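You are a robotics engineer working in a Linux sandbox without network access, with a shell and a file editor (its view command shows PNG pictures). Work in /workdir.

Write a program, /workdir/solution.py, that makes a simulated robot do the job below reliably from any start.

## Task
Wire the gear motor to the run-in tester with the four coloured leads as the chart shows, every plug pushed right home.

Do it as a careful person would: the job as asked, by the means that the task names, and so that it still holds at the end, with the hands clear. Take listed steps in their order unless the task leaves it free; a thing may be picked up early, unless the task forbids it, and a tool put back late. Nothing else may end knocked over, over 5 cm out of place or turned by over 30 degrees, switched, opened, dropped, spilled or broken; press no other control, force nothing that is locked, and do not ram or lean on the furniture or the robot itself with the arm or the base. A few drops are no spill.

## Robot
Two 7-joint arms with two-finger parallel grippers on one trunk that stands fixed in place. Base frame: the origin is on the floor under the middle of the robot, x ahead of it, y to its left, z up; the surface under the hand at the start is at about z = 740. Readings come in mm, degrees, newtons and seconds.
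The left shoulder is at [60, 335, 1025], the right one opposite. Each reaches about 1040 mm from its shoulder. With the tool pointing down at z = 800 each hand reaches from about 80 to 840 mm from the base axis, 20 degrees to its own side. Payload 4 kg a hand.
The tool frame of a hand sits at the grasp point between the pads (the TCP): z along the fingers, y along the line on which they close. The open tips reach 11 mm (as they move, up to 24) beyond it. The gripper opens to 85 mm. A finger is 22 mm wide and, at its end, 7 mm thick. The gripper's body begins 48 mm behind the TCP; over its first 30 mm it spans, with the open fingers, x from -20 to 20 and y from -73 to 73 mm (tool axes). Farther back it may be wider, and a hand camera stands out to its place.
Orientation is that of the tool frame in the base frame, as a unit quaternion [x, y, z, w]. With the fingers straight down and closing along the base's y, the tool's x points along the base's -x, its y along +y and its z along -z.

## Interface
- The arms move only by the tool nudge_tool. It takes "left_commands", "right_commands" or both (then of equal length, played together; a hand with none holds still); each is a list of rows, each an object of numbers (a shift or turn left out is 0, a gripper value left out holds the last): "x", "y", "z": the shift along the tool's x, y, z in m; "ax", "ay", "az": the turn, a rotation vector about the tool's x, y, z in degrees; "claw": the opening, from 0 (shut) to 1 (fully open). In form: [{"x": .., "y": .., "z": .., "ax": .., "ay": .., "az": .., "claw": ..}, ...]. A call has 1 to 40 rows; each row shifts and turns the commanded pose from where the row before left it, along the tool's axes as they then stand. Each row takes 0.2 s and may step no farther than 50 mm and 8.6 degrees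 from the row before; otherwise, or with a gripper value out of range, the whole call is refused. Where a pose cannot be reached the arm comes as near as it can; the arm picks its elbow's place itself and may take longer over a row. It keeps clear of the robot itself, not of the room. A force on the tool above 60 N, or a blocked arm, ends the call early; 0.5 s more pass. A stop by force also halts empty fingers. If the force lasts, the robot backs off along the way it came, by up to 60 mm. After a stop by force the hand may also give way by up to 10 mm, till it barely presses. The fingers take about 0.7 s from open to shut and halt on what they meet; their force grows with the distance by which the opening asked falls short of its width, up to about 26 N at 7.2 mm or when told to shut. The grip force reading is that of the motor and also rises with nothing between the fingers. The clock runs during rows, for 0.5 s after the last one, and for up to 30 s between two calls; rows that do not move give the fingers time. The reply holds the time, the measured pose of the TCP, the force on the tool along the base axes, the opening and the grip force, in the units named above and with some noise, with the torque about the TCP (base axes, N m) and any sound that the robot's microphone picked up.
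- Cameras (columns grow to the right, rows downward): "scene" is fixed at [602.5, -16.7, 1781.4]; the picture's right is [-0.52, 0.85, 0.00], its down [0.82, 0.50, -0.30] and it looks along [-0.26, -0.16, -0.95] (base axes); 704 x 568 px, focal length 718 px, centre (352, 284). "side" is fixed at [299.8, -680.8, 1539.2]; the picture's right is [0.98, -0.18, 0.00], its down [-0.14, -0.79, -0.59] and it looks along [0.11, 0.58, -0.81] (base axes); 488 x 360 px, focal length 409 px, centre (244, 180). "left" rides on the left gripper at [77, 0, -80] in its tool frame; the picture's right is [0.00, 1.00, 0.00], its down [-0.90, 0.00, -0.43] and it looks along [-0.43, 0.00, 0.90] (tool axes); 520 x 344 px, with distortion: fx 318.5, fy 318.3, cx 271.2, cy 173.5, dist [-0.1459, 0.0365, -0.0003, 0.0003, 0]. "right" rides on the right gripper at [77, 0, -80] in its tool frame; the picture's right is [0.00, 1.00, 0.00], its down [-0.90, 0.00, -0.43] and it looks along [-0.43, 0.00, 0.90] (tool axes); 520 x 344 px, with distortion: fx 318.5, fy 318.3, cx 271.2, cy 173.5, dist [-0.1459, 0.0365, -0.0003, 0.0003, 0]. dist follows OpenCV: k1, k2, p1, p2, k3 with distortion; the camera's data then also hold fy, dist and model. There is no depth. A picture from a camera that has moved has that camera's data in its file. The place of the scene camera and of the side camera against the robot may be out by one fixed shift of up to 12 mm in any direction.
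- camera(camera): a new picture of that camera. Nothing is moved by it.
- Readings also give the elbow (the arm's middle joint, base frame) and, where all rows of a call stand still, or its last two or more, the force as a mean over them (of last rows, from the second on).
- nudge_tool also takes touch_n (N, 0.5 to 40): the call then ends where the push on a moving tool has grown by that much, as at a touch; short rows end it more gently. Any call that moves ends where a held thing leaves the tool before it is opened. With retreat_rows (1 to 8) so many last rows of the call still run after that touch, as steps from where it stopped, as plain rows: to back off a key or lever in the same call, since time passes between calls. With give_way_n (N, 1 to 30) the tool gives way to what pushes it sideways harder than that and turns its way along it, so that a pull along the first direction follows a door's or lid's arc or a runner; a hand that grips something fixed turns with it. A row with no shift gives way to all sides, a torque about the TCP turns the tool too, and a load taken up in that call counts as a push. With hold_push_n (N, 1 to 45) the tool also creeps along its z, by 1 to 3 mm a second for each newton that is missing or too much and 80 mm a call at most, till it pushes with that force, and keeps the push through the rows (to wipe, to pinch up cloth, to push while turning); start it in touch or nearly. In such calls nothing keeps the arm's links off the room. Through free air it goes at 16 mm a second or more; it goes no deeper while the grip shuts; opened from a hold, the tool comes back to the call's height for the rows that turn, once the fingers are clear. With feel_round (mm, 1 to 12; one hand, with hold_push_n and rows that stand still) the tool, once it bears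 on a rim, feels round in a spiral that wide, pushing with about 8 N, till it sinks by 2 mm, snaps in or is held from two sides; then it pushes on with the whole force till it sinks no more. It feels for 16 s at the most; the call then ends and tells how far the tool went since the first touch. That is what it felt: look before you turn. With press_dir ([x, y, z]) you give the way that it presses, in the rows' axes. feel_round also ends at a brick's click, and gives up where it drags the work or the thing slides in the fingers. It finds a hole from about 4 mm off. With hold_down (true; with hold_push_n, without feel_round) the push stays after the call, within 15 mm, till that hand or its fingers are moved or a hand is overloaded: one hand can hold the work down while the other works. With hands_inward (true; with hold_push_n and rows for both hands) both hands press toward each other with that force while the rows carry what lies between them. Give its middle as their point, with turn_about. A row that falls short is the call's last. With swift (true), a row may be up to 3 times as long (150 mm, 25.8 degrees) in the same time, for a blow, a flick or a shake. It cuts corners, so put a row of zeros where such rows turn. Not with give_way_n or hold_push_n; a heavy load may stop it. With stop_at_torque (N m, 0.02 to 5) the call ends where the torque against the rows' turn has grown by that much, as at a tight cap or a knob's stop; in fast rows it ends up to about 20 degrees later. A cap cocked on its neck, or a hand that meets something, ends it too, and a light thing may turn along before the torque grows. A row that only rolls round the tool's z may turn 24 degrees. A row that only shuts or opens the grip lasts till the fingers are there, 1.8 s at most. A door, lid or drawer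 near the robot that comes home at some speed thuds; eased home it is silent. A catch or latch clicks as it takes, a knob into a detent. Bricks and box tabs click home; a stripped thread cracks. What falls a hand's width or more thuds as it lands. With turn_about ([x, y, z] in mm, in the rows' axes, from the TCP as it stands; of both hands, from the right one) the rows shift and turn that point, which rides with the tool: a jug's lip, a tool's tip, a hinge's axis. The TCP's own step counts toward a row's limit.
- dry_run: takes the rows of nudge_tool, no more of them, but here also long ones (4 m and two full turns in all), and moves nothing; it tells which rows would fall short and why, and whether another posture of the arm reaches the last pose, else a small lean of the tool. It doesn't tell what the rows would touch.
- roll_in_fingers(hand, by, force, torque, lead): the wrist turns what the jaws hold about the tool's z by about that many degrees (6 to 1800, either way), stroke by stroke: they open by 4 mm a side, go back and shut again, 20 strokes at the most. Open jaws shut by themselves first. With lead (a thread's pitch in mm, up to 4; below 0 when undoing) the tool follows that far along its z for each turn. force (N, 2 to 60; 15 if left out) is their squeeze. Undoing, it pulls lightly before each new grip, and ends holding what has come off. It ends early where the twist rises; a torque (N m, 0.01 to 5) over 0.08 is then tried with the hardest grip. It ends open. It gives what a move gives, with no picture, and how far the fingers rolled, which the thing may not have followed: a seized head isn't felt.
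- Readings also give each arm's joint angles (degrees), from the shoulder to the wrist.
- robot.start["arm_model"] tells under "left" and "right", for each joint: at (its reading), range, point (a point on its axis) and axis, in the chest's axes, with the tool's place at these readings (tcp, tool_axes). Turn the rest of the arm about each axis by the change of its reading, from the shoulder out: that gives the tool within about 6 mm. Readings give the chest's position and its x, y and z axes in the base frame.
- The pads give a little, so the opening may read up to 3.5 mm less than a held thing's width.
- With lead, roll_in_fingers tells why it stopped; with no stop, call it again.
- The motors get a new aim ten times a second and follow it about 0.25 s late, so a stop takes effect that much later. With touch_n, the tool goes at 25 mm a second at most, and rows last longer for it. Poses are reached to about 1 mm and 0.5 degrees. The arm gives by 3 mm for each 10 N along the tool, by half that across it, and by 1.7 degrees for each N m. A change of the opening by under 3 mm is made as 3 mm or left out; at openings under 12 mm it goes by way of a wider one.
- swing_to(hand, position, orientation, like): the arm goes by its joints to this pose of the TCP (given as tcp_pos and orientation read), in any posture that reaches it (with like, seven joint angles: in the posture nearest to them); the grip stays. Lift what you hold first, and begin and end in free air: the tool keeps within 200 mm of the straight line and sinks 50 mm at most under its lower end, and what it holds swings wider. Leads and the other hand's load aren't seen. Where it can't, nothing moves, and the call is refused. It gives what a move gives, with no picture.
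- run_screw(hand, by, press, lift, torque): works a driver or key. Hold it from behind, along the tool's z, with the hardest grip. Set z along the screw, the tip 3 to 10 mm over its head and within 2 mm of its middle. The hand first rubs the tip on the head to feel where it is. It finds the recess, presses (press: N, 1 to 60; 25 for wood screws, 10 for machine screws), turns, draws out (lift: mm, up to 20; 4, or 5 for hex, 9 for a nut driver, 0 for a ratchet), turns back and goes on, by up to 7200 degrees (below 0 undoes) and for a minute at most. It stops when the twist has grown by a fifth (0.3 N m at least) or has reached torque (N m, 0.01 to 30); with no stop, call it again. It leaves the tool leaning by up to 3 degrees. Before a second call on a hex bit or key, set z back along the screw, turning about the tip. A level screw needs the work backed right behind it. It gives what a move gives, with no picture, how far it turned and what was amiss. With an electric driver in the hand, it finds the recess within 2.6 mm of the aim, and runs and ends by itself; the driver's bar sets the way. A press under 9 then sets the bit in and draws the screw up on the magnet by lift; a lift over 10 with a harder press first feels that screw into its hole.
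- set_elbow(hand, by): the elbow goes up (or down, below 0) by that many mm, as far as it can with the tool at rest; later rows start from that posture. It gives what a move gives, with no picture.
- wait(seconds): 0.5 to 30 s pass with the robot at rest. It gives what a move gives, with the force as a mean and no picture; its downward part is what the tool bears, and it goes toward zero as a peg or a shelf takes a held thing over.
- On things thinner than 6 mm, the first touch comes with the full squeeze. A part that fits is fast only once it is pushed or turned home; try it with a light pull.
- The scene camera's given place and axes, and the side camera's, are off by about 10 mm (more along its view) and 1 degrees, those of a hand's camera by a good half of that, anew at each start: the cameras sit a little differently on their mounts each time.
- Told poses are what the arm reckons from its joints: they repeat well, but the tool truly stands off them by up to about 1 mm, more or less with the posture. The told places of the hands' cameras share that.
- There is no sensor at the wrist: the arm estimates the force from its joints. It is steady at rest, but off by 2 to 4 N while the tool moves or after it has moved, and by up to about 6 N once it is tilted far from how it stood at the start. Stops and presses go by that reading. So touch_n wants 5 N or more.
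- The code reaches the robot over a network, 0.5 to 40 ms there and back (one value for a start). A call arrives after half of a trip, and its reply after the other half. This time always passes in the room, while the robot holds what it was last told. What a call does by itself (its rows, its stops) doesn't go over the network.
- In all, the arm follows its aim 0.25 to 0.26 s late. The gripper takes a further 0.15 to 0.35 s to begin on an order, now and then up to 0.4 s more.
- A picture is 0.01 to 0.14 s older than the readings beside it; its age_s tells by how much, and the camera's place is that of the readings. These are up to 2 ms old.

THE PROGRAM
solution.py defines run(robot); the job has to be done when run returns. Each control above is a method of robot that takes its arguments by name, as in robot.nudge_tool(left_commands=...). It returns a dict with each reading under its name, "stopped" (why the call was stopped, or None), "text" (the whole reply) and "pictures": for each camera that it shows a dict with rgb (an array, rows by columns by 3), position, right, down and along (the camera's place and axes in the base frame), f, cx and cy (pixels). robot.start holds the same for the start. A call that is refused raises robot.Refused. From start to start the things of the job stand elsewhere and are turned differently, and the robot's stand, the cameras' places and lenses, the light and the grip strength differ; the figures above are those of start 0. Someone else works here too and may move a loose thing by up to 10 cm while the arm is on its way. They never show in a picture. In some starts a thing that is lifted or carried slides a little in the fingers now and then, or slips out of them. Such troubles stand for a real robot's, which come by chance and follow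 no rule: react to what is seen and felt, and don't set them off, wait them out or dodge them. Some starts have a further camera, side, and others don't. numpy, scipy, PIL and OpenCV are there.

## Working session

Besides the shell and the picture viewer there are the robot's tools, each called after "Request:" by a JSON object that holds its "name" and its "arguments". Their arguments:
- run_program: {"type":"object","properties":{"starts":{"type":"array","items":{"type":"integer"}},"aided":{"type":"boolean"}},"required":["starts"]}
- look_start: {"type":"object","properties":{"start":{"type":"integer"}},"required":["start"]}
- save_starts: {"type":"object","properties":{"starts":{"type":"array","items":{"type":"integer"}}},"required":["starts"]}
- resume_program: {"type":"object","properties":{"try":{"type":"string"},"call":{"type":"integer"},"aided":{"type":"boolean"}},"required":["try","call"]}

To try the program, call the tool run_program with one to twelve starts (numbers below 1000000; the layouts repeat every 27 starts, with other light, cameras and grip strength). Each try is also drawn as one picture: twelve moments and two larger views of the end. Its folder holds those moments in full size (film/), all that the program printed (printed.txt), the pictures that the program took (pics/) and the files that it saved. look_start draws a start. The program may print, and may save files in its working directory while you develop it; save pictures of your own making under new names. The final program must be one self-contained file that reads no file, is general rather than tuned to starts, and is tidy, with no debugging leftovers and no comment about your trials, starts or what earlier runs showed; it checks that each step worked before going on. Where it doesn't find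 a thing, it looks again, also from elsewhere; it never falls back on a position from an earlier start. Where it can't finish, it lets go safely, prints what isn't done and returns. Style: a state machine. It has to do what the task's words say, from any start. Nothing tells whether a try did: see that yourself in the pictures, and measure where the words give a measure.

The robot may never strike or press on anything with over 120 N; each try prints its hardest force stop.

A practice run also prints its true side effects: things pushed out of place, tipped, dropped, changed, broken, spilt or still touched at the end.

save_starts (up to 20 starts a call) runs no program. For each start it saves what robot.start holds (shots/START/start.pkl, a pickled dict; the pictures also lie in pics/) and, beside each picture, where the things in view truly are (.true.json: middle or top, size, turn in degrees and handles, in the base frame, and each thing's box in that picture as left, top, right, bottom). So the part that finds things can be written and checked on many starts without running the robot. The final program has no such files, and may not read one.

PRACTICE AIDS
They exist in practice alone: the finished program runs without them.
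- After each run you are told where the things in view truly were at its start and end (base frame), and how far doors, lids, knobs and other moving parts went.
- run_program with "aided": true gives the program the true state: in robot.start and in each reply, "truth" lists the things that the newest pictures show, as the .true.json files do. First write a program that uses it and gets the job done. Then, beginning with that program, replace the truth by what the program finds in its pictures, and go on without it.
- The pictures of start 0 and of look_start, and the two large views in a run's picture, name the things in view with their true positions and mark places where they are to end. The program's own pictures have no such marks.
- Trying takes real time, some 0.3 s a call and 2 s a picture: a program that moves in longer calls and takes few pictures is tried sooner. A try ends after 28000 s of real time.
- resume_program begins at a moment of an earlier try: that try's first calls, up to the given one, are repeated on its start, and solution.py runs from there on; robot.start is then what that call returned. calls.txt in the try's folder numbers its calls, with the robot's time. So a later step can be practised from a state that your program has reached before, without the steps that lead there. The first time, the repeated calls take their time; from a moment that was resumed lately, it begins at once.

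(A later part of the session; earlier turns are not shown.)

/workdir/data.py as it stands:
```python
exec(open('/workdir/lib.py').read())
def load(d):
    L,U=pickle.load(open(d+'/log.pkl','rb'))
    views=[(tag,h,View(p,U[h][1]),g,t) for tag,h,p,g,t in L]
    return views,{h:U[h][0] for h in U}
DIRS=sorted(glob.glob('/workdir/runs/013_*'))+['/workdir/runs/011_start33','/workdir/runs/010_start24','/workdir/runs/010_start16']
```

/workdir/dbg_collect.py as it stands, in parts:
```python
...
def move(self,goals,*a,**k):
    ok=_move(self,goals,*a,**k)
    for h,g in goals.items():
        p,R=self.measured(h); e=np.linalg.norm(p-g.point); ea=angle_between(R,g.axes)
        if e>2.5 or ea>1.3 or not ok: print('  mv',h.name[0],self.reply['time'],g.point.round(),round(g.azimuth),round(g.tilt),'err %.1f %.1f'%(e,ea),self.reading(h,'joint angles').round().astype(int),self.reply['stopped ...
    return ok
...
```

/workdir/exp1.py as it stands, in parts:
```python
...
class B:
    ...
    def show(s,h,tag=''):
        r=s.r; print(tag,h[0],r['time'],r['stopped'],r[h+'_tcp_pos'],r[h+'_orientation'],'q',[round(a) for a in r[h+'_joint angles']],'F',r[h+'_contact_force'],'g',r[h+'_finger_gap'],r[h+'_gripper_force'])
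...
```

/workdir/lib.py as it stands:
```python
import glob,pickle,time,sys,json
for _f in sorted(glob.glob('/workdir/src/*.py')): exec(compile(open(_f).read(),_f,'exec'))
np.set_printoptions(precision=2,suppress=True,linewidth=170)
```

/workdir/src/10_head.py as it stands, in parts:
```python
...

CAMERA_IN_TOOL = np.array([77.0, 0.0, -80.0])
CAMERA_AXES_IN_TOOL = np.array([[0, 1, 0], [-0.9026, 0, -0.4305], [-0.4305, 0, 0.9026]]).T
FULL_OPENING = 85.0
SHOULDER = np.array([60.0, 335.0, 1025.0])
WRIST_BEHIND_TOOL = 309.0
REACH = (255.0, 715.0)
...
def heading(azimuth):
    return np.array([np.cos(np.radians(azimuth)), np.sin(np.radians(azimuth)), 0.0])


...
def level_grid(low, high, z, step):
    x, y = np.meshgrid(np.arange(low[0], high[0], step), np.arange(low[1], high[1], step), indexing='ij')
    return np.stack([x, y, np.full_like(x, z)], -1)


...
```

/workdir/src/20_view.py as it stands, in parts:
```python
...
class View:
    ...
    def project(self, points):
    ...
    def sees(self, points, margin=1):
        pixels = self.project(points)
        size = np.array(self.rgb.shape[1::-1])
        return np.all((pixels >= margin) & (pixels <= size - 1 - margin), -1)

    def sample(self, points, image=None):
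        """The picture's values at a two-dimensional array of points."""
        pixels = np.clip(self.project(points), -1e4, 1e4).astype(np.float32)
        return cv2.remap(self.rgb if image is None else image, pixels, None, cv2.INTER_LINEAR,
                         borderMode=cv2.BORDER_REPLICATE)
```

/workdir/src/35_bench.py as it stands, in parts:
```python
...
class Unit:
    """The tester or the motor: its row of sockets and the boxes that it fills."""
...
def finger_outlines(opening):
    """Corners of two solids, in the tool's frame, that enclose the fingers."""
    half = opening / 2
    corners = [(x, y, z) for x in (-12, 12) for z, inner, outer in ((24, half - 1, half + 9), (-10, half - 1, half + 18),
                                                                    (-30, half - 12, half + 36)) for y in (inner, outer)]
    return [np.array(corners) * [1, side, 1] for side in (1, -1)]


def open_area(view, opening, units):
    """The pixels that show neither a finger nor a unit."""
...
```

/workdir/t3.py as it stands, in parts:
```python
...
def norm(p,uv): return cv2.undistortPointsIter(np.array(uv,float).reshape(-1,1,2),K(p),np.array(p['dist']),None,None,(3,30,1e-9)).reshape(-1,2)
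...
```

View /workdir/tmp/a.png

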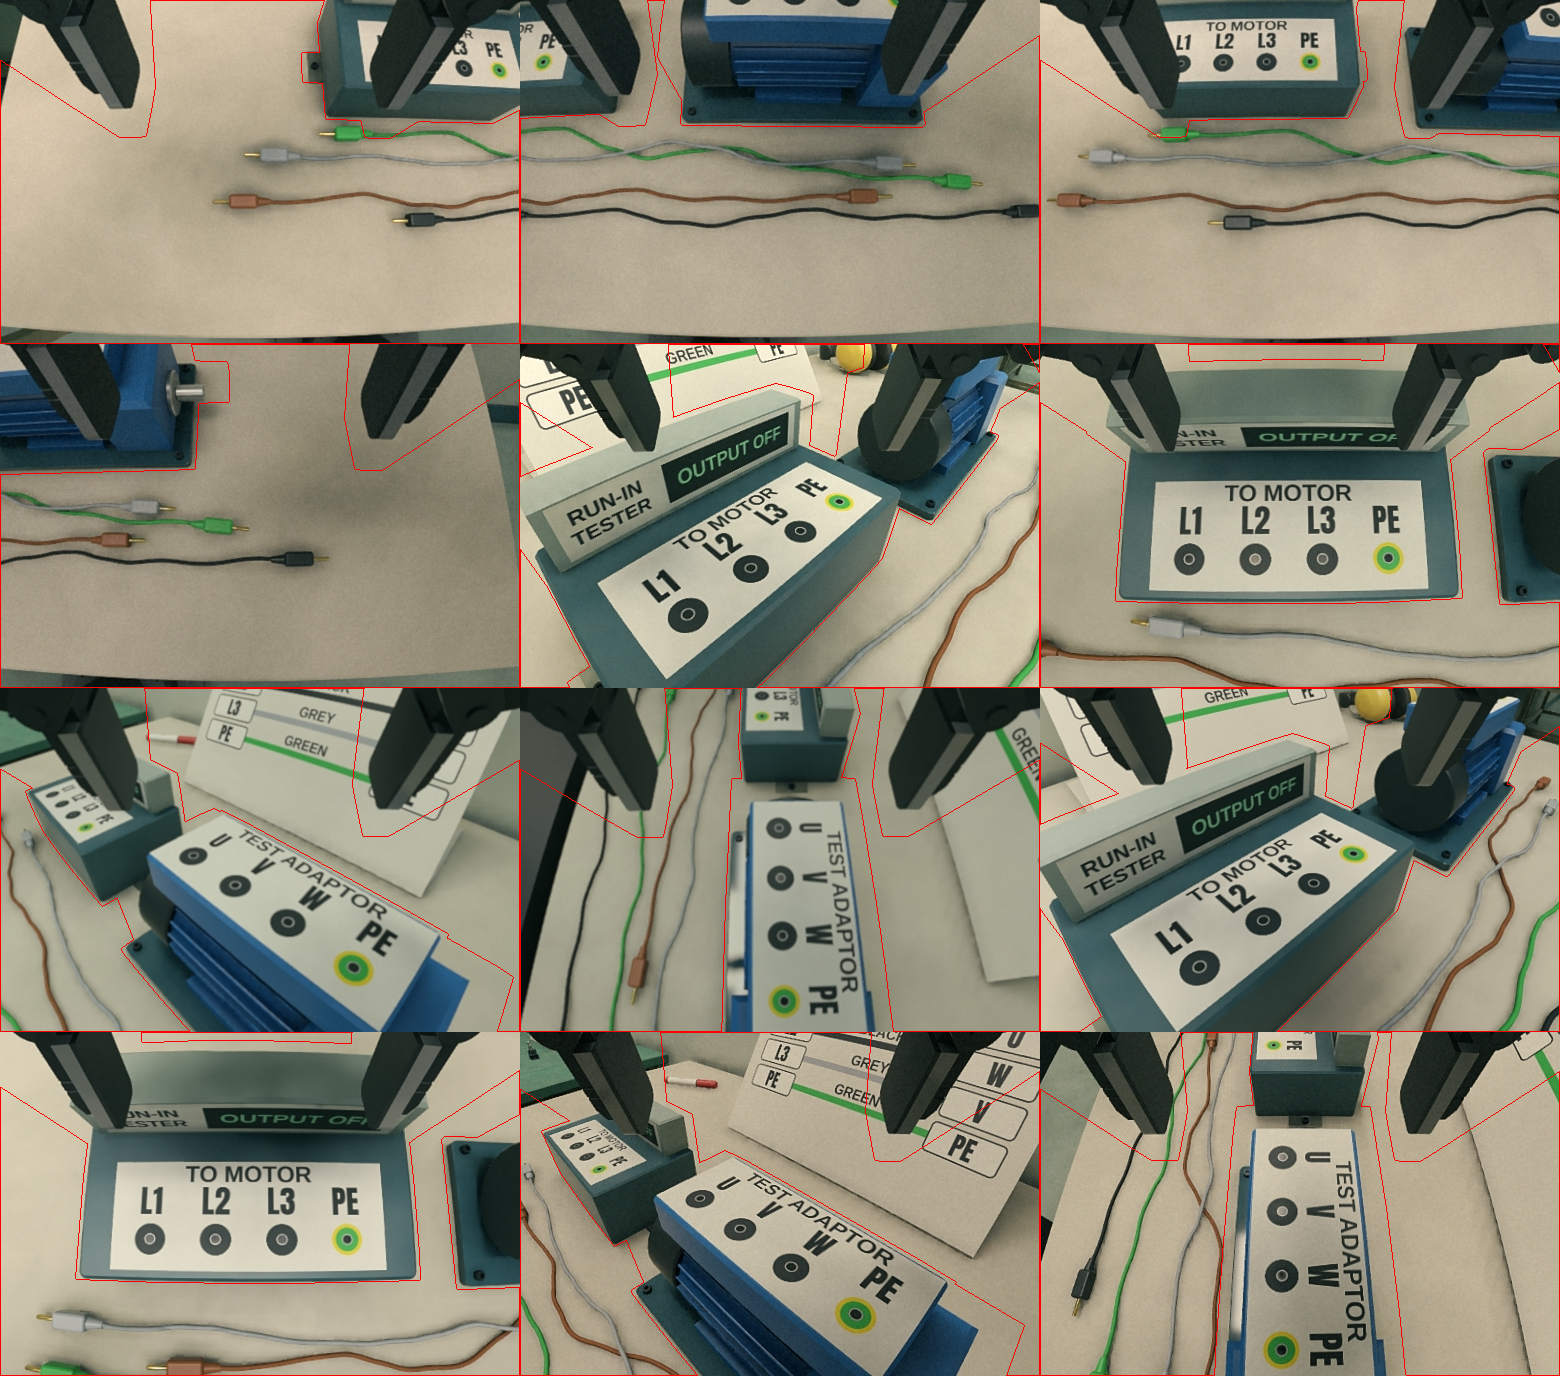

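```bash
cd /workdir && python - <<'E'
s=open('/workdir/src/35_bench.py').read()
a=s.index("    half = opening / 2"); b=s.index("    return [np.array(corners)")
s=s[:a]+"""    half, tip = opening / 2, FINGER_TIP - 13 * (opening / FULL_OPENING) ** 2
    sections = (tip, half - 1, half + 9), (tip - 38, half - 2, half + 14), (tip - 60, half - 25, min(half + 40, 75))
    corners = [(x, y, z) for x in (-12, 12) for z, inner, outer in sections for y in (inner, outer)]
"""+s[b:]
open('/workdir/src/35_bench.py','w').write(s)
s=open('/workdir/src/10_head.py').read()
s=s.replace("FULL_OPENING = 85.0\n","FULL_OPENING = 85.0\nFINGER_TIP = 24.0\n")
open('/workdir/src/10_head.py','w').write(s)
E
cat > src/40_colour.py <<'E'
# ---------------------------------------------------------------- colours

def tints(log_rgb):
    """Lightness, red against green, and blue against yellow."""
    red, green, blue = np.moveaxis(log_rgb, -1, 0)
    return np.stack([(red + green + blue) / 3, red - green, blue - (red + green) / 2], -1)


def tints_against_bench(view, usable):
    """Each pixel's tints less those of the bare bench around it, and where the bench is bare."""
    image = tints(np.log(cv2.GaussianBlur(view.rgb, (0, 0), 0.6) + 10))
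    usual = np.median(image[usable > 0], 0)
    bench = np.broadcast_to(usual, image.shape)
    for limits in ([0.45, 0.07, 0.09], [0.2, 0.05, 0.05]):
        bare = (np.all(np.abs(cv2.blur(image - bench, (3, 3))) < limits, -1) * usable).astype(np.float32)
        weight = cv2.GaussianBlur(bare, (0, 0), 12)[..., None]
        bench = (cv2.GaussianBlur(image * bare[..., None], (0, 0), 12) + 0.01 * usual) / (weight + 0.01)
    return image - bench, bare


E
python - <<'E'
exec(open('data.py').read())
S={c:[] for c in ['brown','black','grey','green','pin','table','side']}
ims=[]
for d in DIRS:
    V,U=load(d); un=[Unit('tester',U['left']),Unit('motor',U['right'])]
    n=int(d.split('start')[1])%27
    for tag,h,v,gap,t in V:
        if tag!='survey' or t is None: continue
        m=open_area(v,gap,un); T,bare=tints_against_bench(v,m)
        things=t['things'] if isinstance(t,dict) else t
        for th in things:
            if 'plug' not in th['name']: continue
            c=np.array(th['centre']); col=th['name'].split()[0]
            if not v.sees(c,25) or m[tuple(v.project(c).round().astype(int)[::-1])]==0: continue
            g=c+level_grid([-3,-3],[4,4],0,1.5); S[col].append(v.sample(g,T).reshape(-1,3).mean(0))
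        S['table'].append(T[bare>0].std(0))
    if d[-2:] in('30','35','41','47'):
        ims.append(np.hstack([v.rgb[...,::-1]]+[np.clip(128+T[...,k:k+1].repeat(3,2)*s,0,255) for k,s in enumerate((150,500,600))])[::-1,::-1])
for c in S:
    if S[c]: a=np.array(S[c]); print(c,len(a),np.percentile(a,[0,10,50,90,100],axis=0).T.round(3).tolist())
cv2.imwrite('tmp/a.png',cv2.resize(np.vstack(ims).astype(np.uint8),None,fx=.8,fy=.8,interpolation=cv2.INTER_AREA))
E
```

```text
brown 47 [[-0.629, -0.504, -0.334, -0.21, -0.159], [0.214, 0.241, 0.279, 0.333, 0.365], [-0.489, -0.395, -0.273, -0.208, -0.157]]
black 40 [[-1.094, -0.994, -0.718, -0.441, -0.378], [-0.274, -0.258, -0.163, -0.076, -0.045], [0.088, 0.114, 0.187, 0.242, 0.249]]
grey 49 [[-0.059, -0.014, 0.049, 0.146, 0.168], [-0.082, -0.072, -0.046, -0.034, -0.031], [0.091, 0.111, 0.131, 0.152, 0.162]]
green 41 [[-0.53, -0.501, -0.3, -0.103, -0.071], [-0.936, -0.904, -0.75, -0.456, -0.356], [-0.123, -0.1, -0.083, -0.052, -0.047]]
table 52 [[0.024, 0.026, 0.033, 0.039, 0.046], [0.004, 0.005, 0.006, 0.007, 0.008], [0.004, 0.005, 0.006, 0.008, 0.009]]
```

View /workdir/tmp/a.png

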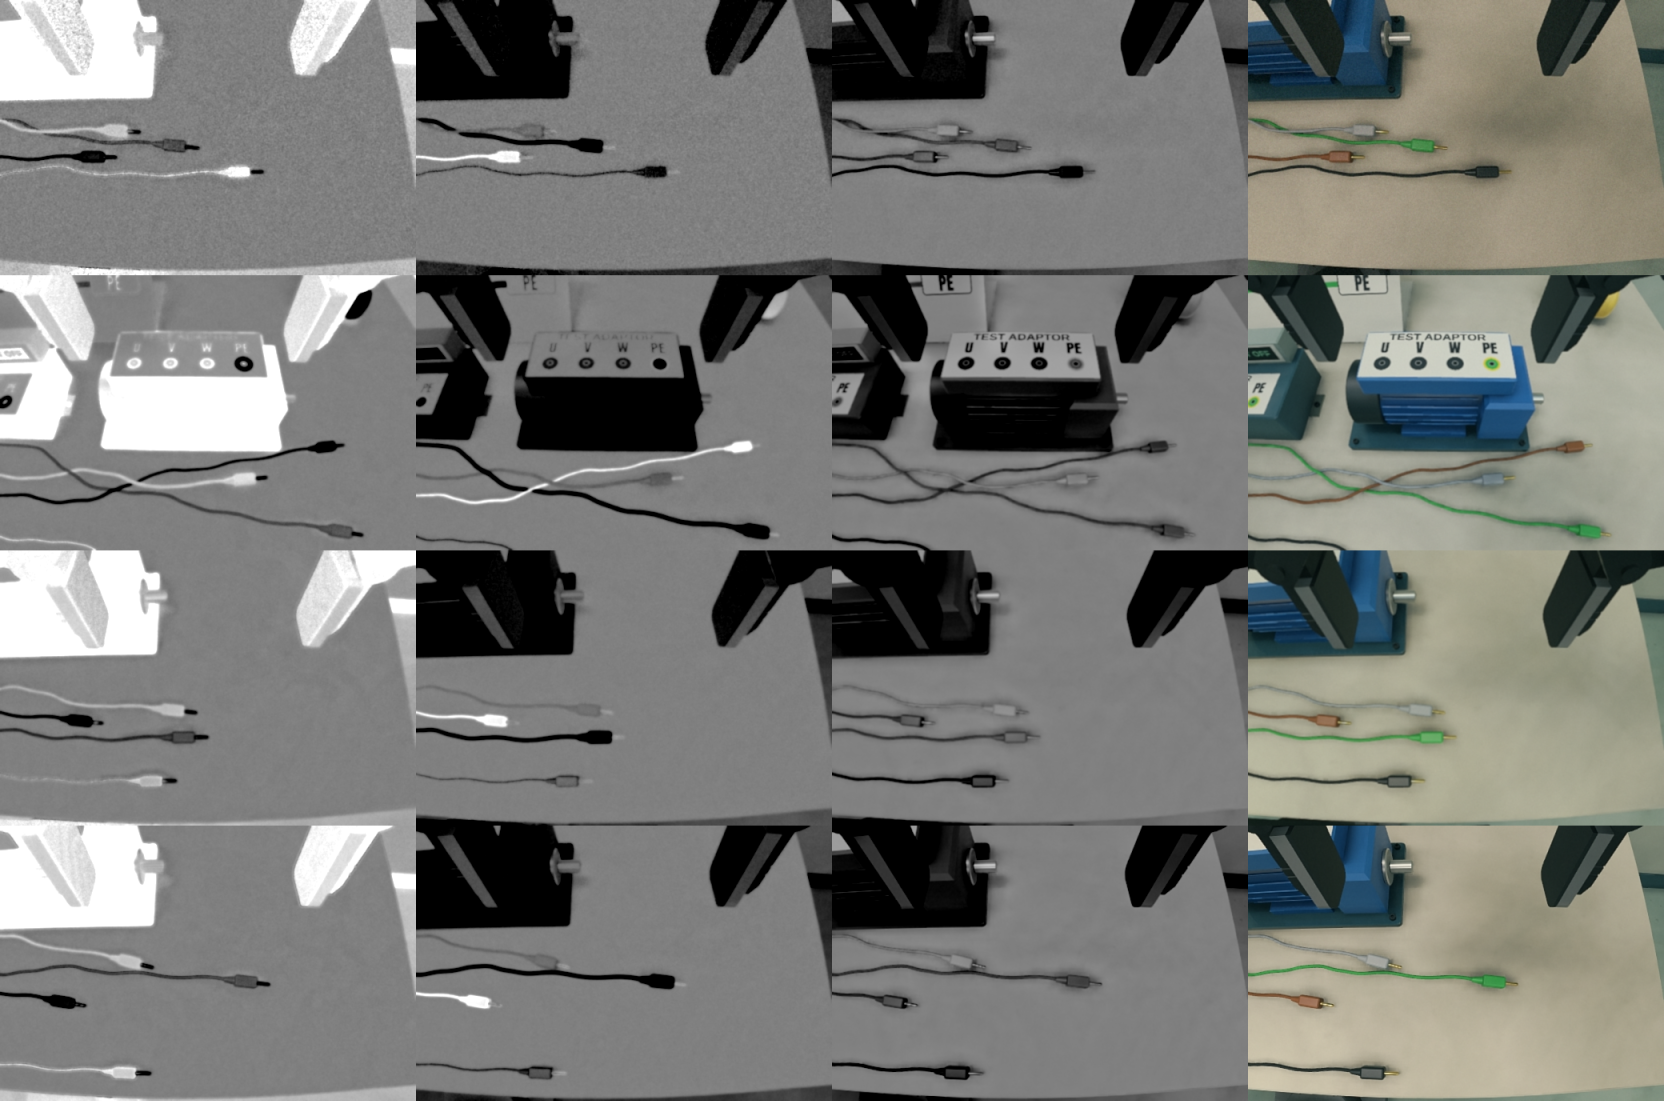

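```bash
cd /workdir && cat >> src/40_colour.py <<'E'
def ramp(values, low, high):
    return np.clip((values - low) / (high - low), 0, 1)


def colour_maps(image):
    """How much each pixel of tints against the bench looks like each lead, and like a gilt pin."""
    light, red, blue = np.moveaxis(image, -1, 0)
    green = ramp(-red - 1.5 * np.maximum(blue, 0), 0.12, 0.32)
    cool = ramp(blue, 0.03, 0.095)
    return {'green': green,
            'brown': ramp(red + 0.25 * blue, 0.04, 0.16),
            'black': ramp(-light, 0.35, 0.7) * ramp(blue, -0.03, 0.03) * (1 - green),
            'grey': cool * ramp(ndimage.minimum_filter(light, 3), -0.65, -0.4),
            'cool': cool,
            'pin': ramp(-blue - 1.5 * np.abs(red), 0.03, 0.16)}


E
cat > src/45_leads.py <<'E'
# ---------------------------------------------------------------- leads on the bench

@dataclass
class Plug:
    """A plug that lies on the bench; the azimuth is the way its pin points."""
    middle: np.ndarray
    azimuth: float
    fit: float = 1.0

    def at(self, along, across=0.0):
        return self.middle + np.multiply.outer(along, heading(self.azimuth)) + np.multiply.outer(across, heading(self.azimuth + 90))

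    def outline(self):
        return self.at(*patch(BODY_REAR, BODY_FRONT, -7, 7))


@dataclass
class Lead:
    colour: str
    plugs: list
    cable: np.ndarray


def patch(rear, front, right, left):
    along, across = np.meshgrid(np.linspace(rear, front, int((front - rear) / 1.5) + 2),
                                np.linspace(right, left, int((left - right) / 1.5) + 2))
    return np.array([along.ravel(), across.ravel()])


PLUG_PARTS = {'body': patch(BODY_REAR + 0.5, BODY_FRONT - 0.5, -6, 6),
              'boot': patch(-PLUG_HALF, BODY_REAR - 1, -2, 2),
              'pin': patch(BODY_FRONT + 4, PLUG_HALF - 1, -1, 1),
              'around': np.hstack([patch(BODY_REAR, BODY_FRONT + 6, 9, 11), patch(BODY_REAR, BODY_FRONT + 6, -11, -9),
                                   patch(BODY_FRONT + 2, BODY_FRONT + 7, -8, 8),
                                   patch(-PLUG_HALF, BODY_REAR - 4, 6, 9), patch(-PLUG_HALF, BODY_REAR - 4, -9, -6)])}


class TopView:
    """A stretch of the bench from above, a pixel to the millimetre, put together from pictures."""

    def __init__(self, shots, units, low, high, z):
        self.grid = level_grid(low, high, z, 1.0)
        total, weights = 0.0, 0.0
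        for view, opening in shots:
            usable = open_area(view, opening, units)
            image, bare = tints_against_bench(view, usable)
            usable *= cv2.morphologyEx(bare, cv2.MORPH_CLOSE, np.ones((71, 71), np.uint8))
            nearness = (200 / np.linalg.norm(self.grid - view.position, axis=-1)) ** 10
            weight = view.sample(self.grid, cv2.blur(usable, (3, 3))) ** 8 * view.sees(self.grid) * nearness
            total, weights = total + view.sample(self.grid, image) * weight[..., None], weights + weight
        self.bench = weights > 1e-9
        self.tints = total / (weights[..., None] + 1e-10)
        self.maps = colour_maps(self.tints)
        self.smooth = {name: cv2.GaussianBlur(image, (0, 0), 1.0) for name, image in self.maps.items()}

    def read(self, image, points):
        return ndimage.map_coordinates(image, np.moveaxis((points - self.grid[0, 0])[..., :2], -1, 0), order=1)

    def cell(self, point):
        return tuple(np.clip(np.round(point - self.grid[0, 0])[:2].astype(int), 0, np.array(self.bench.shape) - 1))

    def likeness(self, plug, hue):
        body, boot, around = (self.read(self.smooth[hue], plug.at(*PLUG_PARTS[part])).mean() for part in ('body', 'boot', 'around'))
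        return (body - around + 0.25 * boot + 0.5 * self.read(self.smooth['pin'], plug.at(*PLUG_PARTS['pin'])).mean()) / 1.75

    def plugs(self, colour):
        """The plugs of a colour, best fit first."""
        hue = 'cool' if colour in ('black', 'grey') else colour
        spots, count = ndimage.label(cv2.blur(self.maps[hue], (9, 9)) > 0.85)
        found = []
        for spot, area in enumerate(ndimage.sum(spots > 0, spots, range(1, count + 1)), 1):
            if area > 1500:
                continue
            seeds = self.grid[spots == spot]
            guesses = [Plug(seed, azimuth) for seed in seeds[::max(1, len(seeds) // 12)] for azimuth in range(0, 360, 15)]
            guess = max(guesses, key=lambda plug: self.likeness(plug, hue))
            fit = minimize(lambda p: -self.likeness(Plug(guess.middle + [p[0], p[1], 0], guess.azimuth + 3 * p[2]), hue),
                           np.zeros(3), method='Nelder-Mead',
                           options={'initial_simplex': np.r_[np.zeros((1, 3)), 2 * np.eye(3)], 'xatol': 0.05, 'fatol': 1e-4})
            plug = Plug(guess.middle + [fit.x[0], fit.x[1], 0], guess.azimuth + 3 * fit.x[2], -fit.fun)
            dark = np.median(self.read(self.tints[..., 0], plug.at(*PLUG_PARTS['boot']))) < -0.5
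            if plug.fit > 0.55 and (hue != 'cool' or dark == (colour == 'black')):
                found.append(plug)
        found.sort(key=lambda plug: -plug.fit)
        return [plug for k, plug in enumerate(found)
                if all(np.linalg.norm(plug.middle - better.middle) > 12 for better in found[:k])]

    def trace(self, colour, start, end):
        """The middle line of a cable between two points, in steps of a millimetre."""
        cost = (0.03 + (1 - self.smooth[colour]) ** 2).ravel()
        cells = np.arange(cost.size).reshape(self.bench.shape)
        links = [(cells[:, :-1], cells[:, 1:], 1.0), (cells[:-1], cells[1:], 1.0),
                 (cells[:-1, :-1], cells[1:, 1:], 1.41), (cells[:-1, 1:], cells[1:, :-1], 1.41)]
        first, second, length = (np.concatenate([np.broadcast_to(link[k], link[0].shape).ravel() for link in links]) for k in range(3))
        graph = coo_matrix(((cost[first] + cost[second]) * length, (first, second)), (cost.size,) * 2)
        before = dijkstra(graph, directed=False, indices=cells[self.cell(end)], return_predecessors=True)[1]
        path = [cells[self.cell(start)]]
        while before[path[-1]] >= 0:
            path.append(before[path[-1]])
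        line = ndimage.gaussian_filter1d(self.grid.reshape(-1, 3)[path], 2.5, axis=0, mode='nearest')
        run = np.r_[0, np.cumsum(np.linalg.norm(np.diff(line, axis=0), axis=1))]
        return np.stack([np.interp(np.arange(run[-1] + 1), run, axis) for axis in line.T], -1)

    def lead(self, colour):
        """The lead of a colour with its left plug first; None unless both plugs show."""
        plugs = sorted(self.plugs(colour)[:2], key=lambda plug: -plug.middle[1])
        if len(plugs) < 2:
            return None
        return Lead(colour, plugs, self.trace(colour, *(plug.at(-PLUG_HALF) for plug in plugs)))

    def lies_under(self, lead, other):
        """How plainly a lead's colour is broken, more than the other's, where the two cross."""
        lines = [np.vstack([each.plugs[0].at(np.arange(BODY_FRONT, -PLUG_HALF, -1)), each.cable,
                            each.plugs[1].at(np.arange(-PLUG_HALF, BODY_FRONT))]) for each in (lead, other)]
        gaps = cKDTree(lines[1]).query(lines[0])[0]
        crossings, count = ndimage.label(gaps < 2.0)
        evidence = 0.0
        for crossing in range(1, count + 1):
            points = lines[0][crossings == crossing]
            evidence += (self.read(self.maps[other.colour], points) - self.read(self.maps[lead.colour], points)).mean()
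        return evidence


E
python - <<'E'
s=open('/workdir/src/10_head.py').read()
s=s.replace("CAMERA_IN_TOOL =","""COLOURS = ('brown', 'black', 'grey', 'green')
# Places along a plug, from its middle toward the pin's tip.
PLUG_HALF, BODY_FRONT, BODY_REAR = 28.0, 12.0, -14.0
PLUG_RADIUS, CABLE_RADIUS = 7.0, 2.25

CAMERA_IN_TOOL =""",1)
open('/workdir/src/10_head.py','w').write(s)
E
cat > t_leads.py <<'E'
exec(open('data.py').read())
ims=[]
for d in DIRS:
    V,U=load(d); un=[Unit('tester',U['left']),Unit('motor',U['right'])]; mid=(un[0].middle+un[1].middle)/2
    n=int(d.split('start')[1])%27
    shots=[(v,gap) for tag,h,v,gap,t in V if tag=='survey']
    tr={}
    for tag,h,v,gap,t in V:
        for th in (t['things'] if isinstance(t,dict) else t or []):
            if 'plug' in th['name']: tr[(th['name'].split()[0],round(th['centre'][1]/30))]=np.array(th['centre'])
    t0=time.time(); top=TopView(shots,un,mid[:2]-[280,500],mid[:2]+[40,500],745); t1=time.time()
    im=np.zeros(top.grid.shape)
    for c,col in dict(brown=(20,70,170),black=(255,120,0),grey=(170,170,170),green=(0,200,0),pin=(0,255,255)).items(): im+=top.maps[c][...,None]*col
    im[~top.bench]=50; im=np.clip(im,0,255).astype(np.uint8); leads={}; out=[]
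    for c in COLOURS:
        P=top.plugs(c); out.append(c+' '+' '.join('%.2f(%.1f)'%(p.fit,min([np.linalg.norm((q-p.middle)[:2]) for k,q in tr.items() if k[0]==c]+[99])) for p in P))
        l=top.lead(c)
        if l:
            leads[c]=l; out[-1]+=' L%d'%len(l.cable)
            for p in l.cable[::6]: im[top.cell(p)]=(0,0,255)
        for p in P: cv2.polylines(im,[np.array([top.cell(q)[::-1] for q in p.at(np.array([-14,12,28,12,-14]),np.array([8,8,0,-8,-8]))])],True,(255,255,255))
    und=['%s<%s %.2f'%(a,b,e) for a in leads for b in leads if a!=b and (e:=top.lies_under(leads[a],leads[b]))>0]
    print(d[-2:],'%.1f %.1f'%(t1-t0,time.time()-t1),' | '.join(out),'\n     ',und)
    im=im[::-1,::-1].copy(); cv2.putText(im,d[-2:],(5,20),0,.7,(0,0,255)); ims.append(im[:320,:1000])
cv2.imwrite('tmp/a.png',np.vstack([np.hstack(ims[i:i+2]) for i in range(0,12,2)]))
E
python t_leads.py
```

```text
28 0.5 1.7 brown 0.90(1.2) 0.90(1.5) L494 | black 0.87(3.1) 0.86(1.6) L494 | grey 0.83(1.4) 0.74(2.3) L495 | green 0.79(3.7) 
      ['black<grey 1.76']
29 0.5 1.4 brown 0.92(0.8) 0.87(2.6) L495 | black 0.79(1.4) | grey 0.92(1.4) 0.76(2.3) L494 | green 0.86(2.5) 
      []
30 0.4 3.6 brown 0.91(1.0) 0.91(0.4) L494 | black 0.90(1.0) 0.86(1.1) L493 | grey 0.85(0.4) 0.82(1.1) 0.62(99.0) L493 | green 0.91(0.5) 0.85(1.7) L496 
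      ['green<grey 2.72']
32 0.4 2.7 brown 0.89(0.8) 0.89(0.6) L494 | black 0.85(0.6) 0.76(1.7) 0.63(99.0) L494 | grey 0.90(2.2) 0.84(0.7) L493 | green 0.89(1.3) 0.89(0.7) L494 
      ['green<grey 0.84']
35 0.4 1.1 brown 0.91(1.1) 0.86(1.7) L495 | black 0.92(0.5) | grey 0.91(1.6) 0.88(1.3) L494 | green 0.88(1.4) 
      ['brown<grey 0.71']
41 0.4 1.8 brown 0.90(0.9) 0.88(2.3) L493 | black 0.85(2.4) 0.83(1.6) L492 | grey 0.89(2.6) 0.87(1.2) L490 | green 0.93(1.8) 0.93(0.6) L493 
      []
42 0.4 1.0 brown 0.93(2.1) 0.91(0.5) L494 | black 0.87(1.1) | grey 0.89(1.1) | green 0.90(0.5) 
      []
43 0.4 1.6 brown 0.90(0.4) 0.85(1.0) L492 | black 0.86(0.3) 0.83(1.1) L493 | grey 0.90(0.9) 0.87(1.0) L496 | green 0.90(0.9) 0.85(0.7) L496 
      ['black<brown 1.00', 'black<green 1.00', 'grey<brown 0.90', 'grey<black 0.99']
45 0.4 2.0 brown 0.91(1.1) 0.90(1.5) L492 | black 0.92(1.9) 0.85(2.7) L490 | grey 0.92(1.3) 0.87(3.0) L489 | green 0.93(0.4) 0.91(2.3) L492 
      ['green<brown 0.08']
47 0.4 2.2 brown 0.92(2.0) 0.91(0.9) L492 | black 0.90(1.5) 0.84(2.2) L492 | grey 0.91(0.8) 0.89(1.7) 0.63(99.0) L490 | green 0.92(0.4) 
      ['brown<grey 0.72']
33 0.4 1.6 brown 0.87(2.2) 0.87(1.7) L493 | black 0.90(1.6) 0.80(0.8) L493 | grey 0.87(2.2) 0.82(3.4) L492 | green 0.91(0.8) 0.90(0.7) L495 
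      []
24 0.4 1.6 brown 0.92(3.0) 0.90(0.9) L490 | black 0.89(1.6) 0.84(2.0) L492 | grey 0.89(2.6) 0.87(1.8) L489 | green 0.92(1.4) 0.89(1.0) L492 
      ['brown<grey 0.55']
16 0.4 1.8 brown 0.90(2.3) 0.88(2.4) L489 | black 0.90(1.6) 0.86(1.2) L493 | grey 0.92(1.6) 0.86(2.3) L492 | green 0.93(1.1) 0.91(0.6) L493 
      ['black<brown 0.99', 'black<green 1.00', 'grey<brown 0.81', 'grey<black 0.90']
```

View /workdir/tmp/a.png

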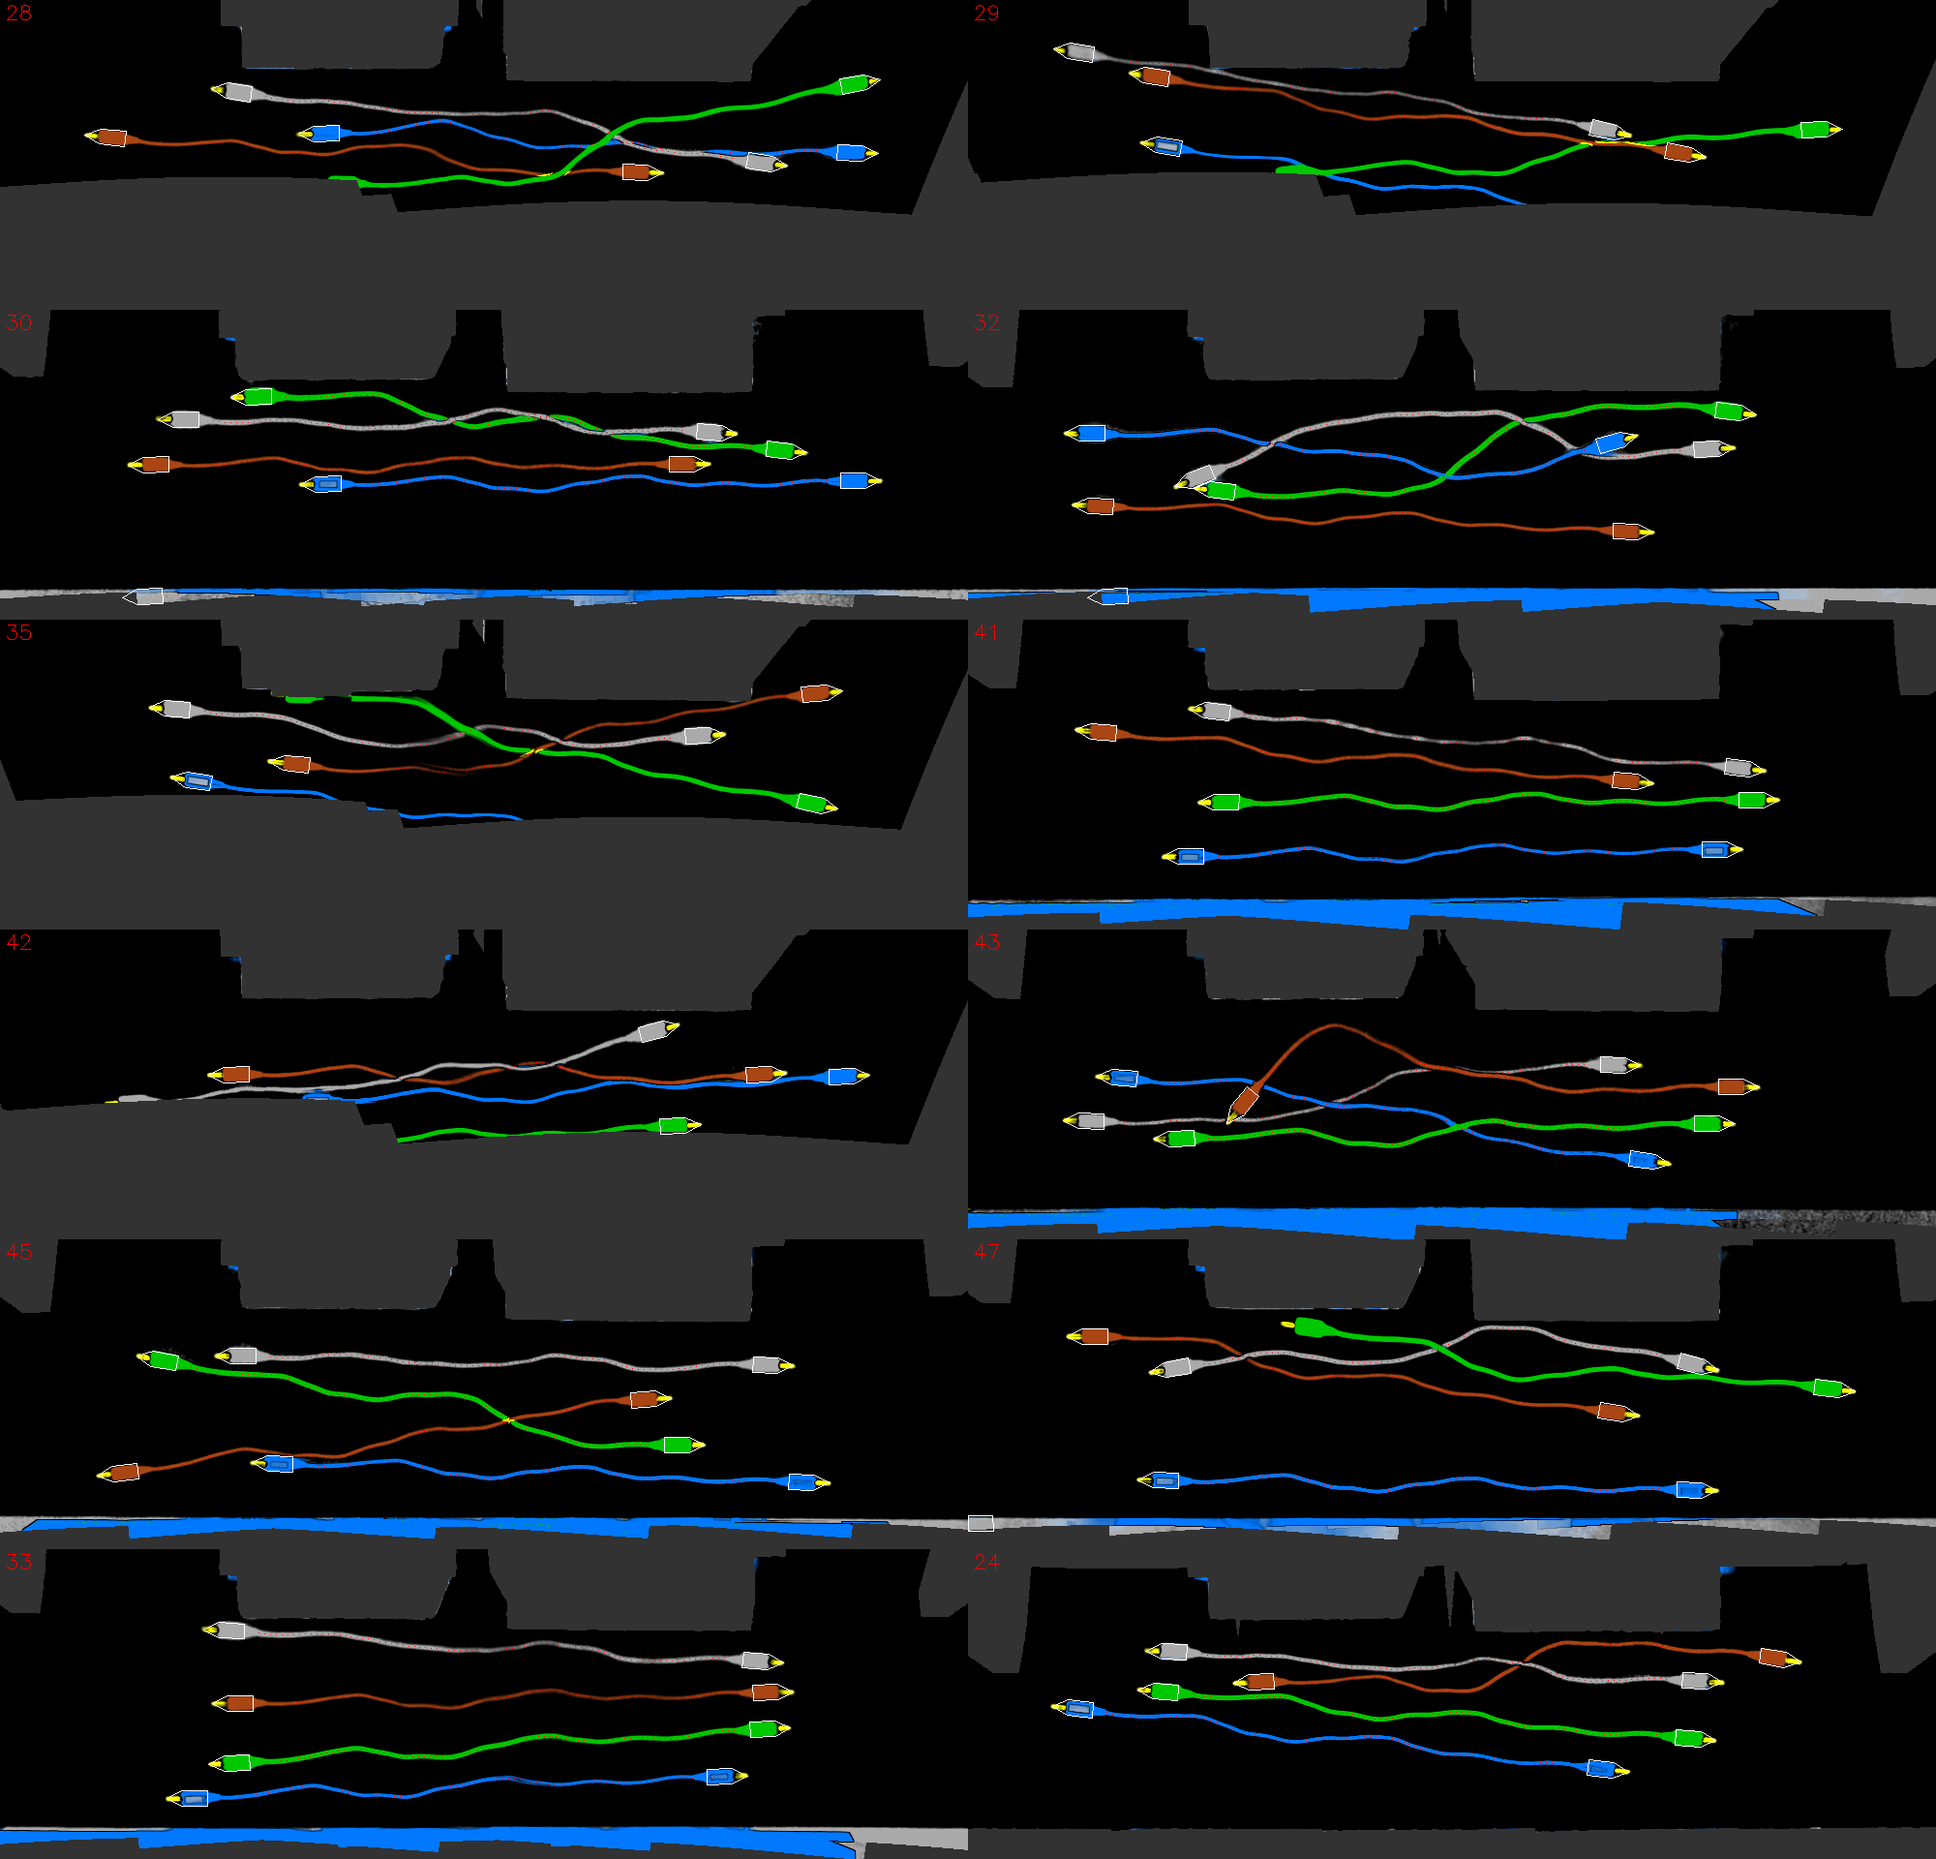

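```bash
cd /workdir && python - <<'E'
exec(open('data.py').read())
ims=[]
for d in DIRS:
    if d[-2:] not in('32','47','45','35','30','43','28','29'): continue
    V,U=load(d); un=[Unit('tester',U['left']),Unit('motor',U['right'])]; mid=(un[0].middle+un[1].middle)/2
    shots=[(v,gap) for tag,h,v,gap,t in V if tag=='survey']
    top=TopView(shots,un,mid[:2]-[280,500],mid[:2]+[40,500],745)
    if d[-2:]=='47':
        spots, count = ndimage.label(cv2.blur(top.maps['green'], (9, 9)) > 0.85); print(count,ndimage.sum(spots > 0, spots, range(1, count + 1)))
    L={c:top.lead(c) for c in COLOURS}; L={c:l for c,l in L.items() if l}
    for a,b in itertools.combinations(L,2):
        g=cKDTree(L[b].cable).query(L[a].cable)[0]; lab,n=ndimage.label(g<2)
        for k in range(1,n+1):
            p=L[a].cable[lab==k].mean(0); v=min(shots,key=lambda s:np.linalg.norm(s[0].position-p))[0]
            im=v.sample(level_grid(p[:2]-20,p[:2]+20.01,745,.2))[:200,:200][::-1,::-1,::-1].astype(np.uint8).copy()
            t=lambda P:np.array([top.read(top.tints[...,i],P) for i in range(3)]).T
            ca,cb=np.median(t(L[a].cable),0),np.median(t(L[b].cable),0); o=t(L[a].cable[lab==k]).mean(0); w=np.array([1,2,3])
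            s=np.linalg.lstsq(np.c_[ca*w,cb*w],o*w,rcond=None)[0]
            cv2.putText(im,'%s %s %s'%(d[-2:],a,b),(2,12),0,.45,(0,0,255)); cv2.putText(im,'%.2f %.2f | %.2f %.2f'%(*s,np.linalg.norm((o-ca)*w),np.linalg.norm((o-cb)*w)),(2,192),0,.45,(0,0,255)); ims.append(im)
while len(ims)%7: ims.append(ims[0]*0)
cv2.imwrite('tmp/a.png',np.vstack([np.hstack(ims[i:i+7]) for i in range(0,len(ims),7)]))
E
```

```text
2 [289. 349.]
```

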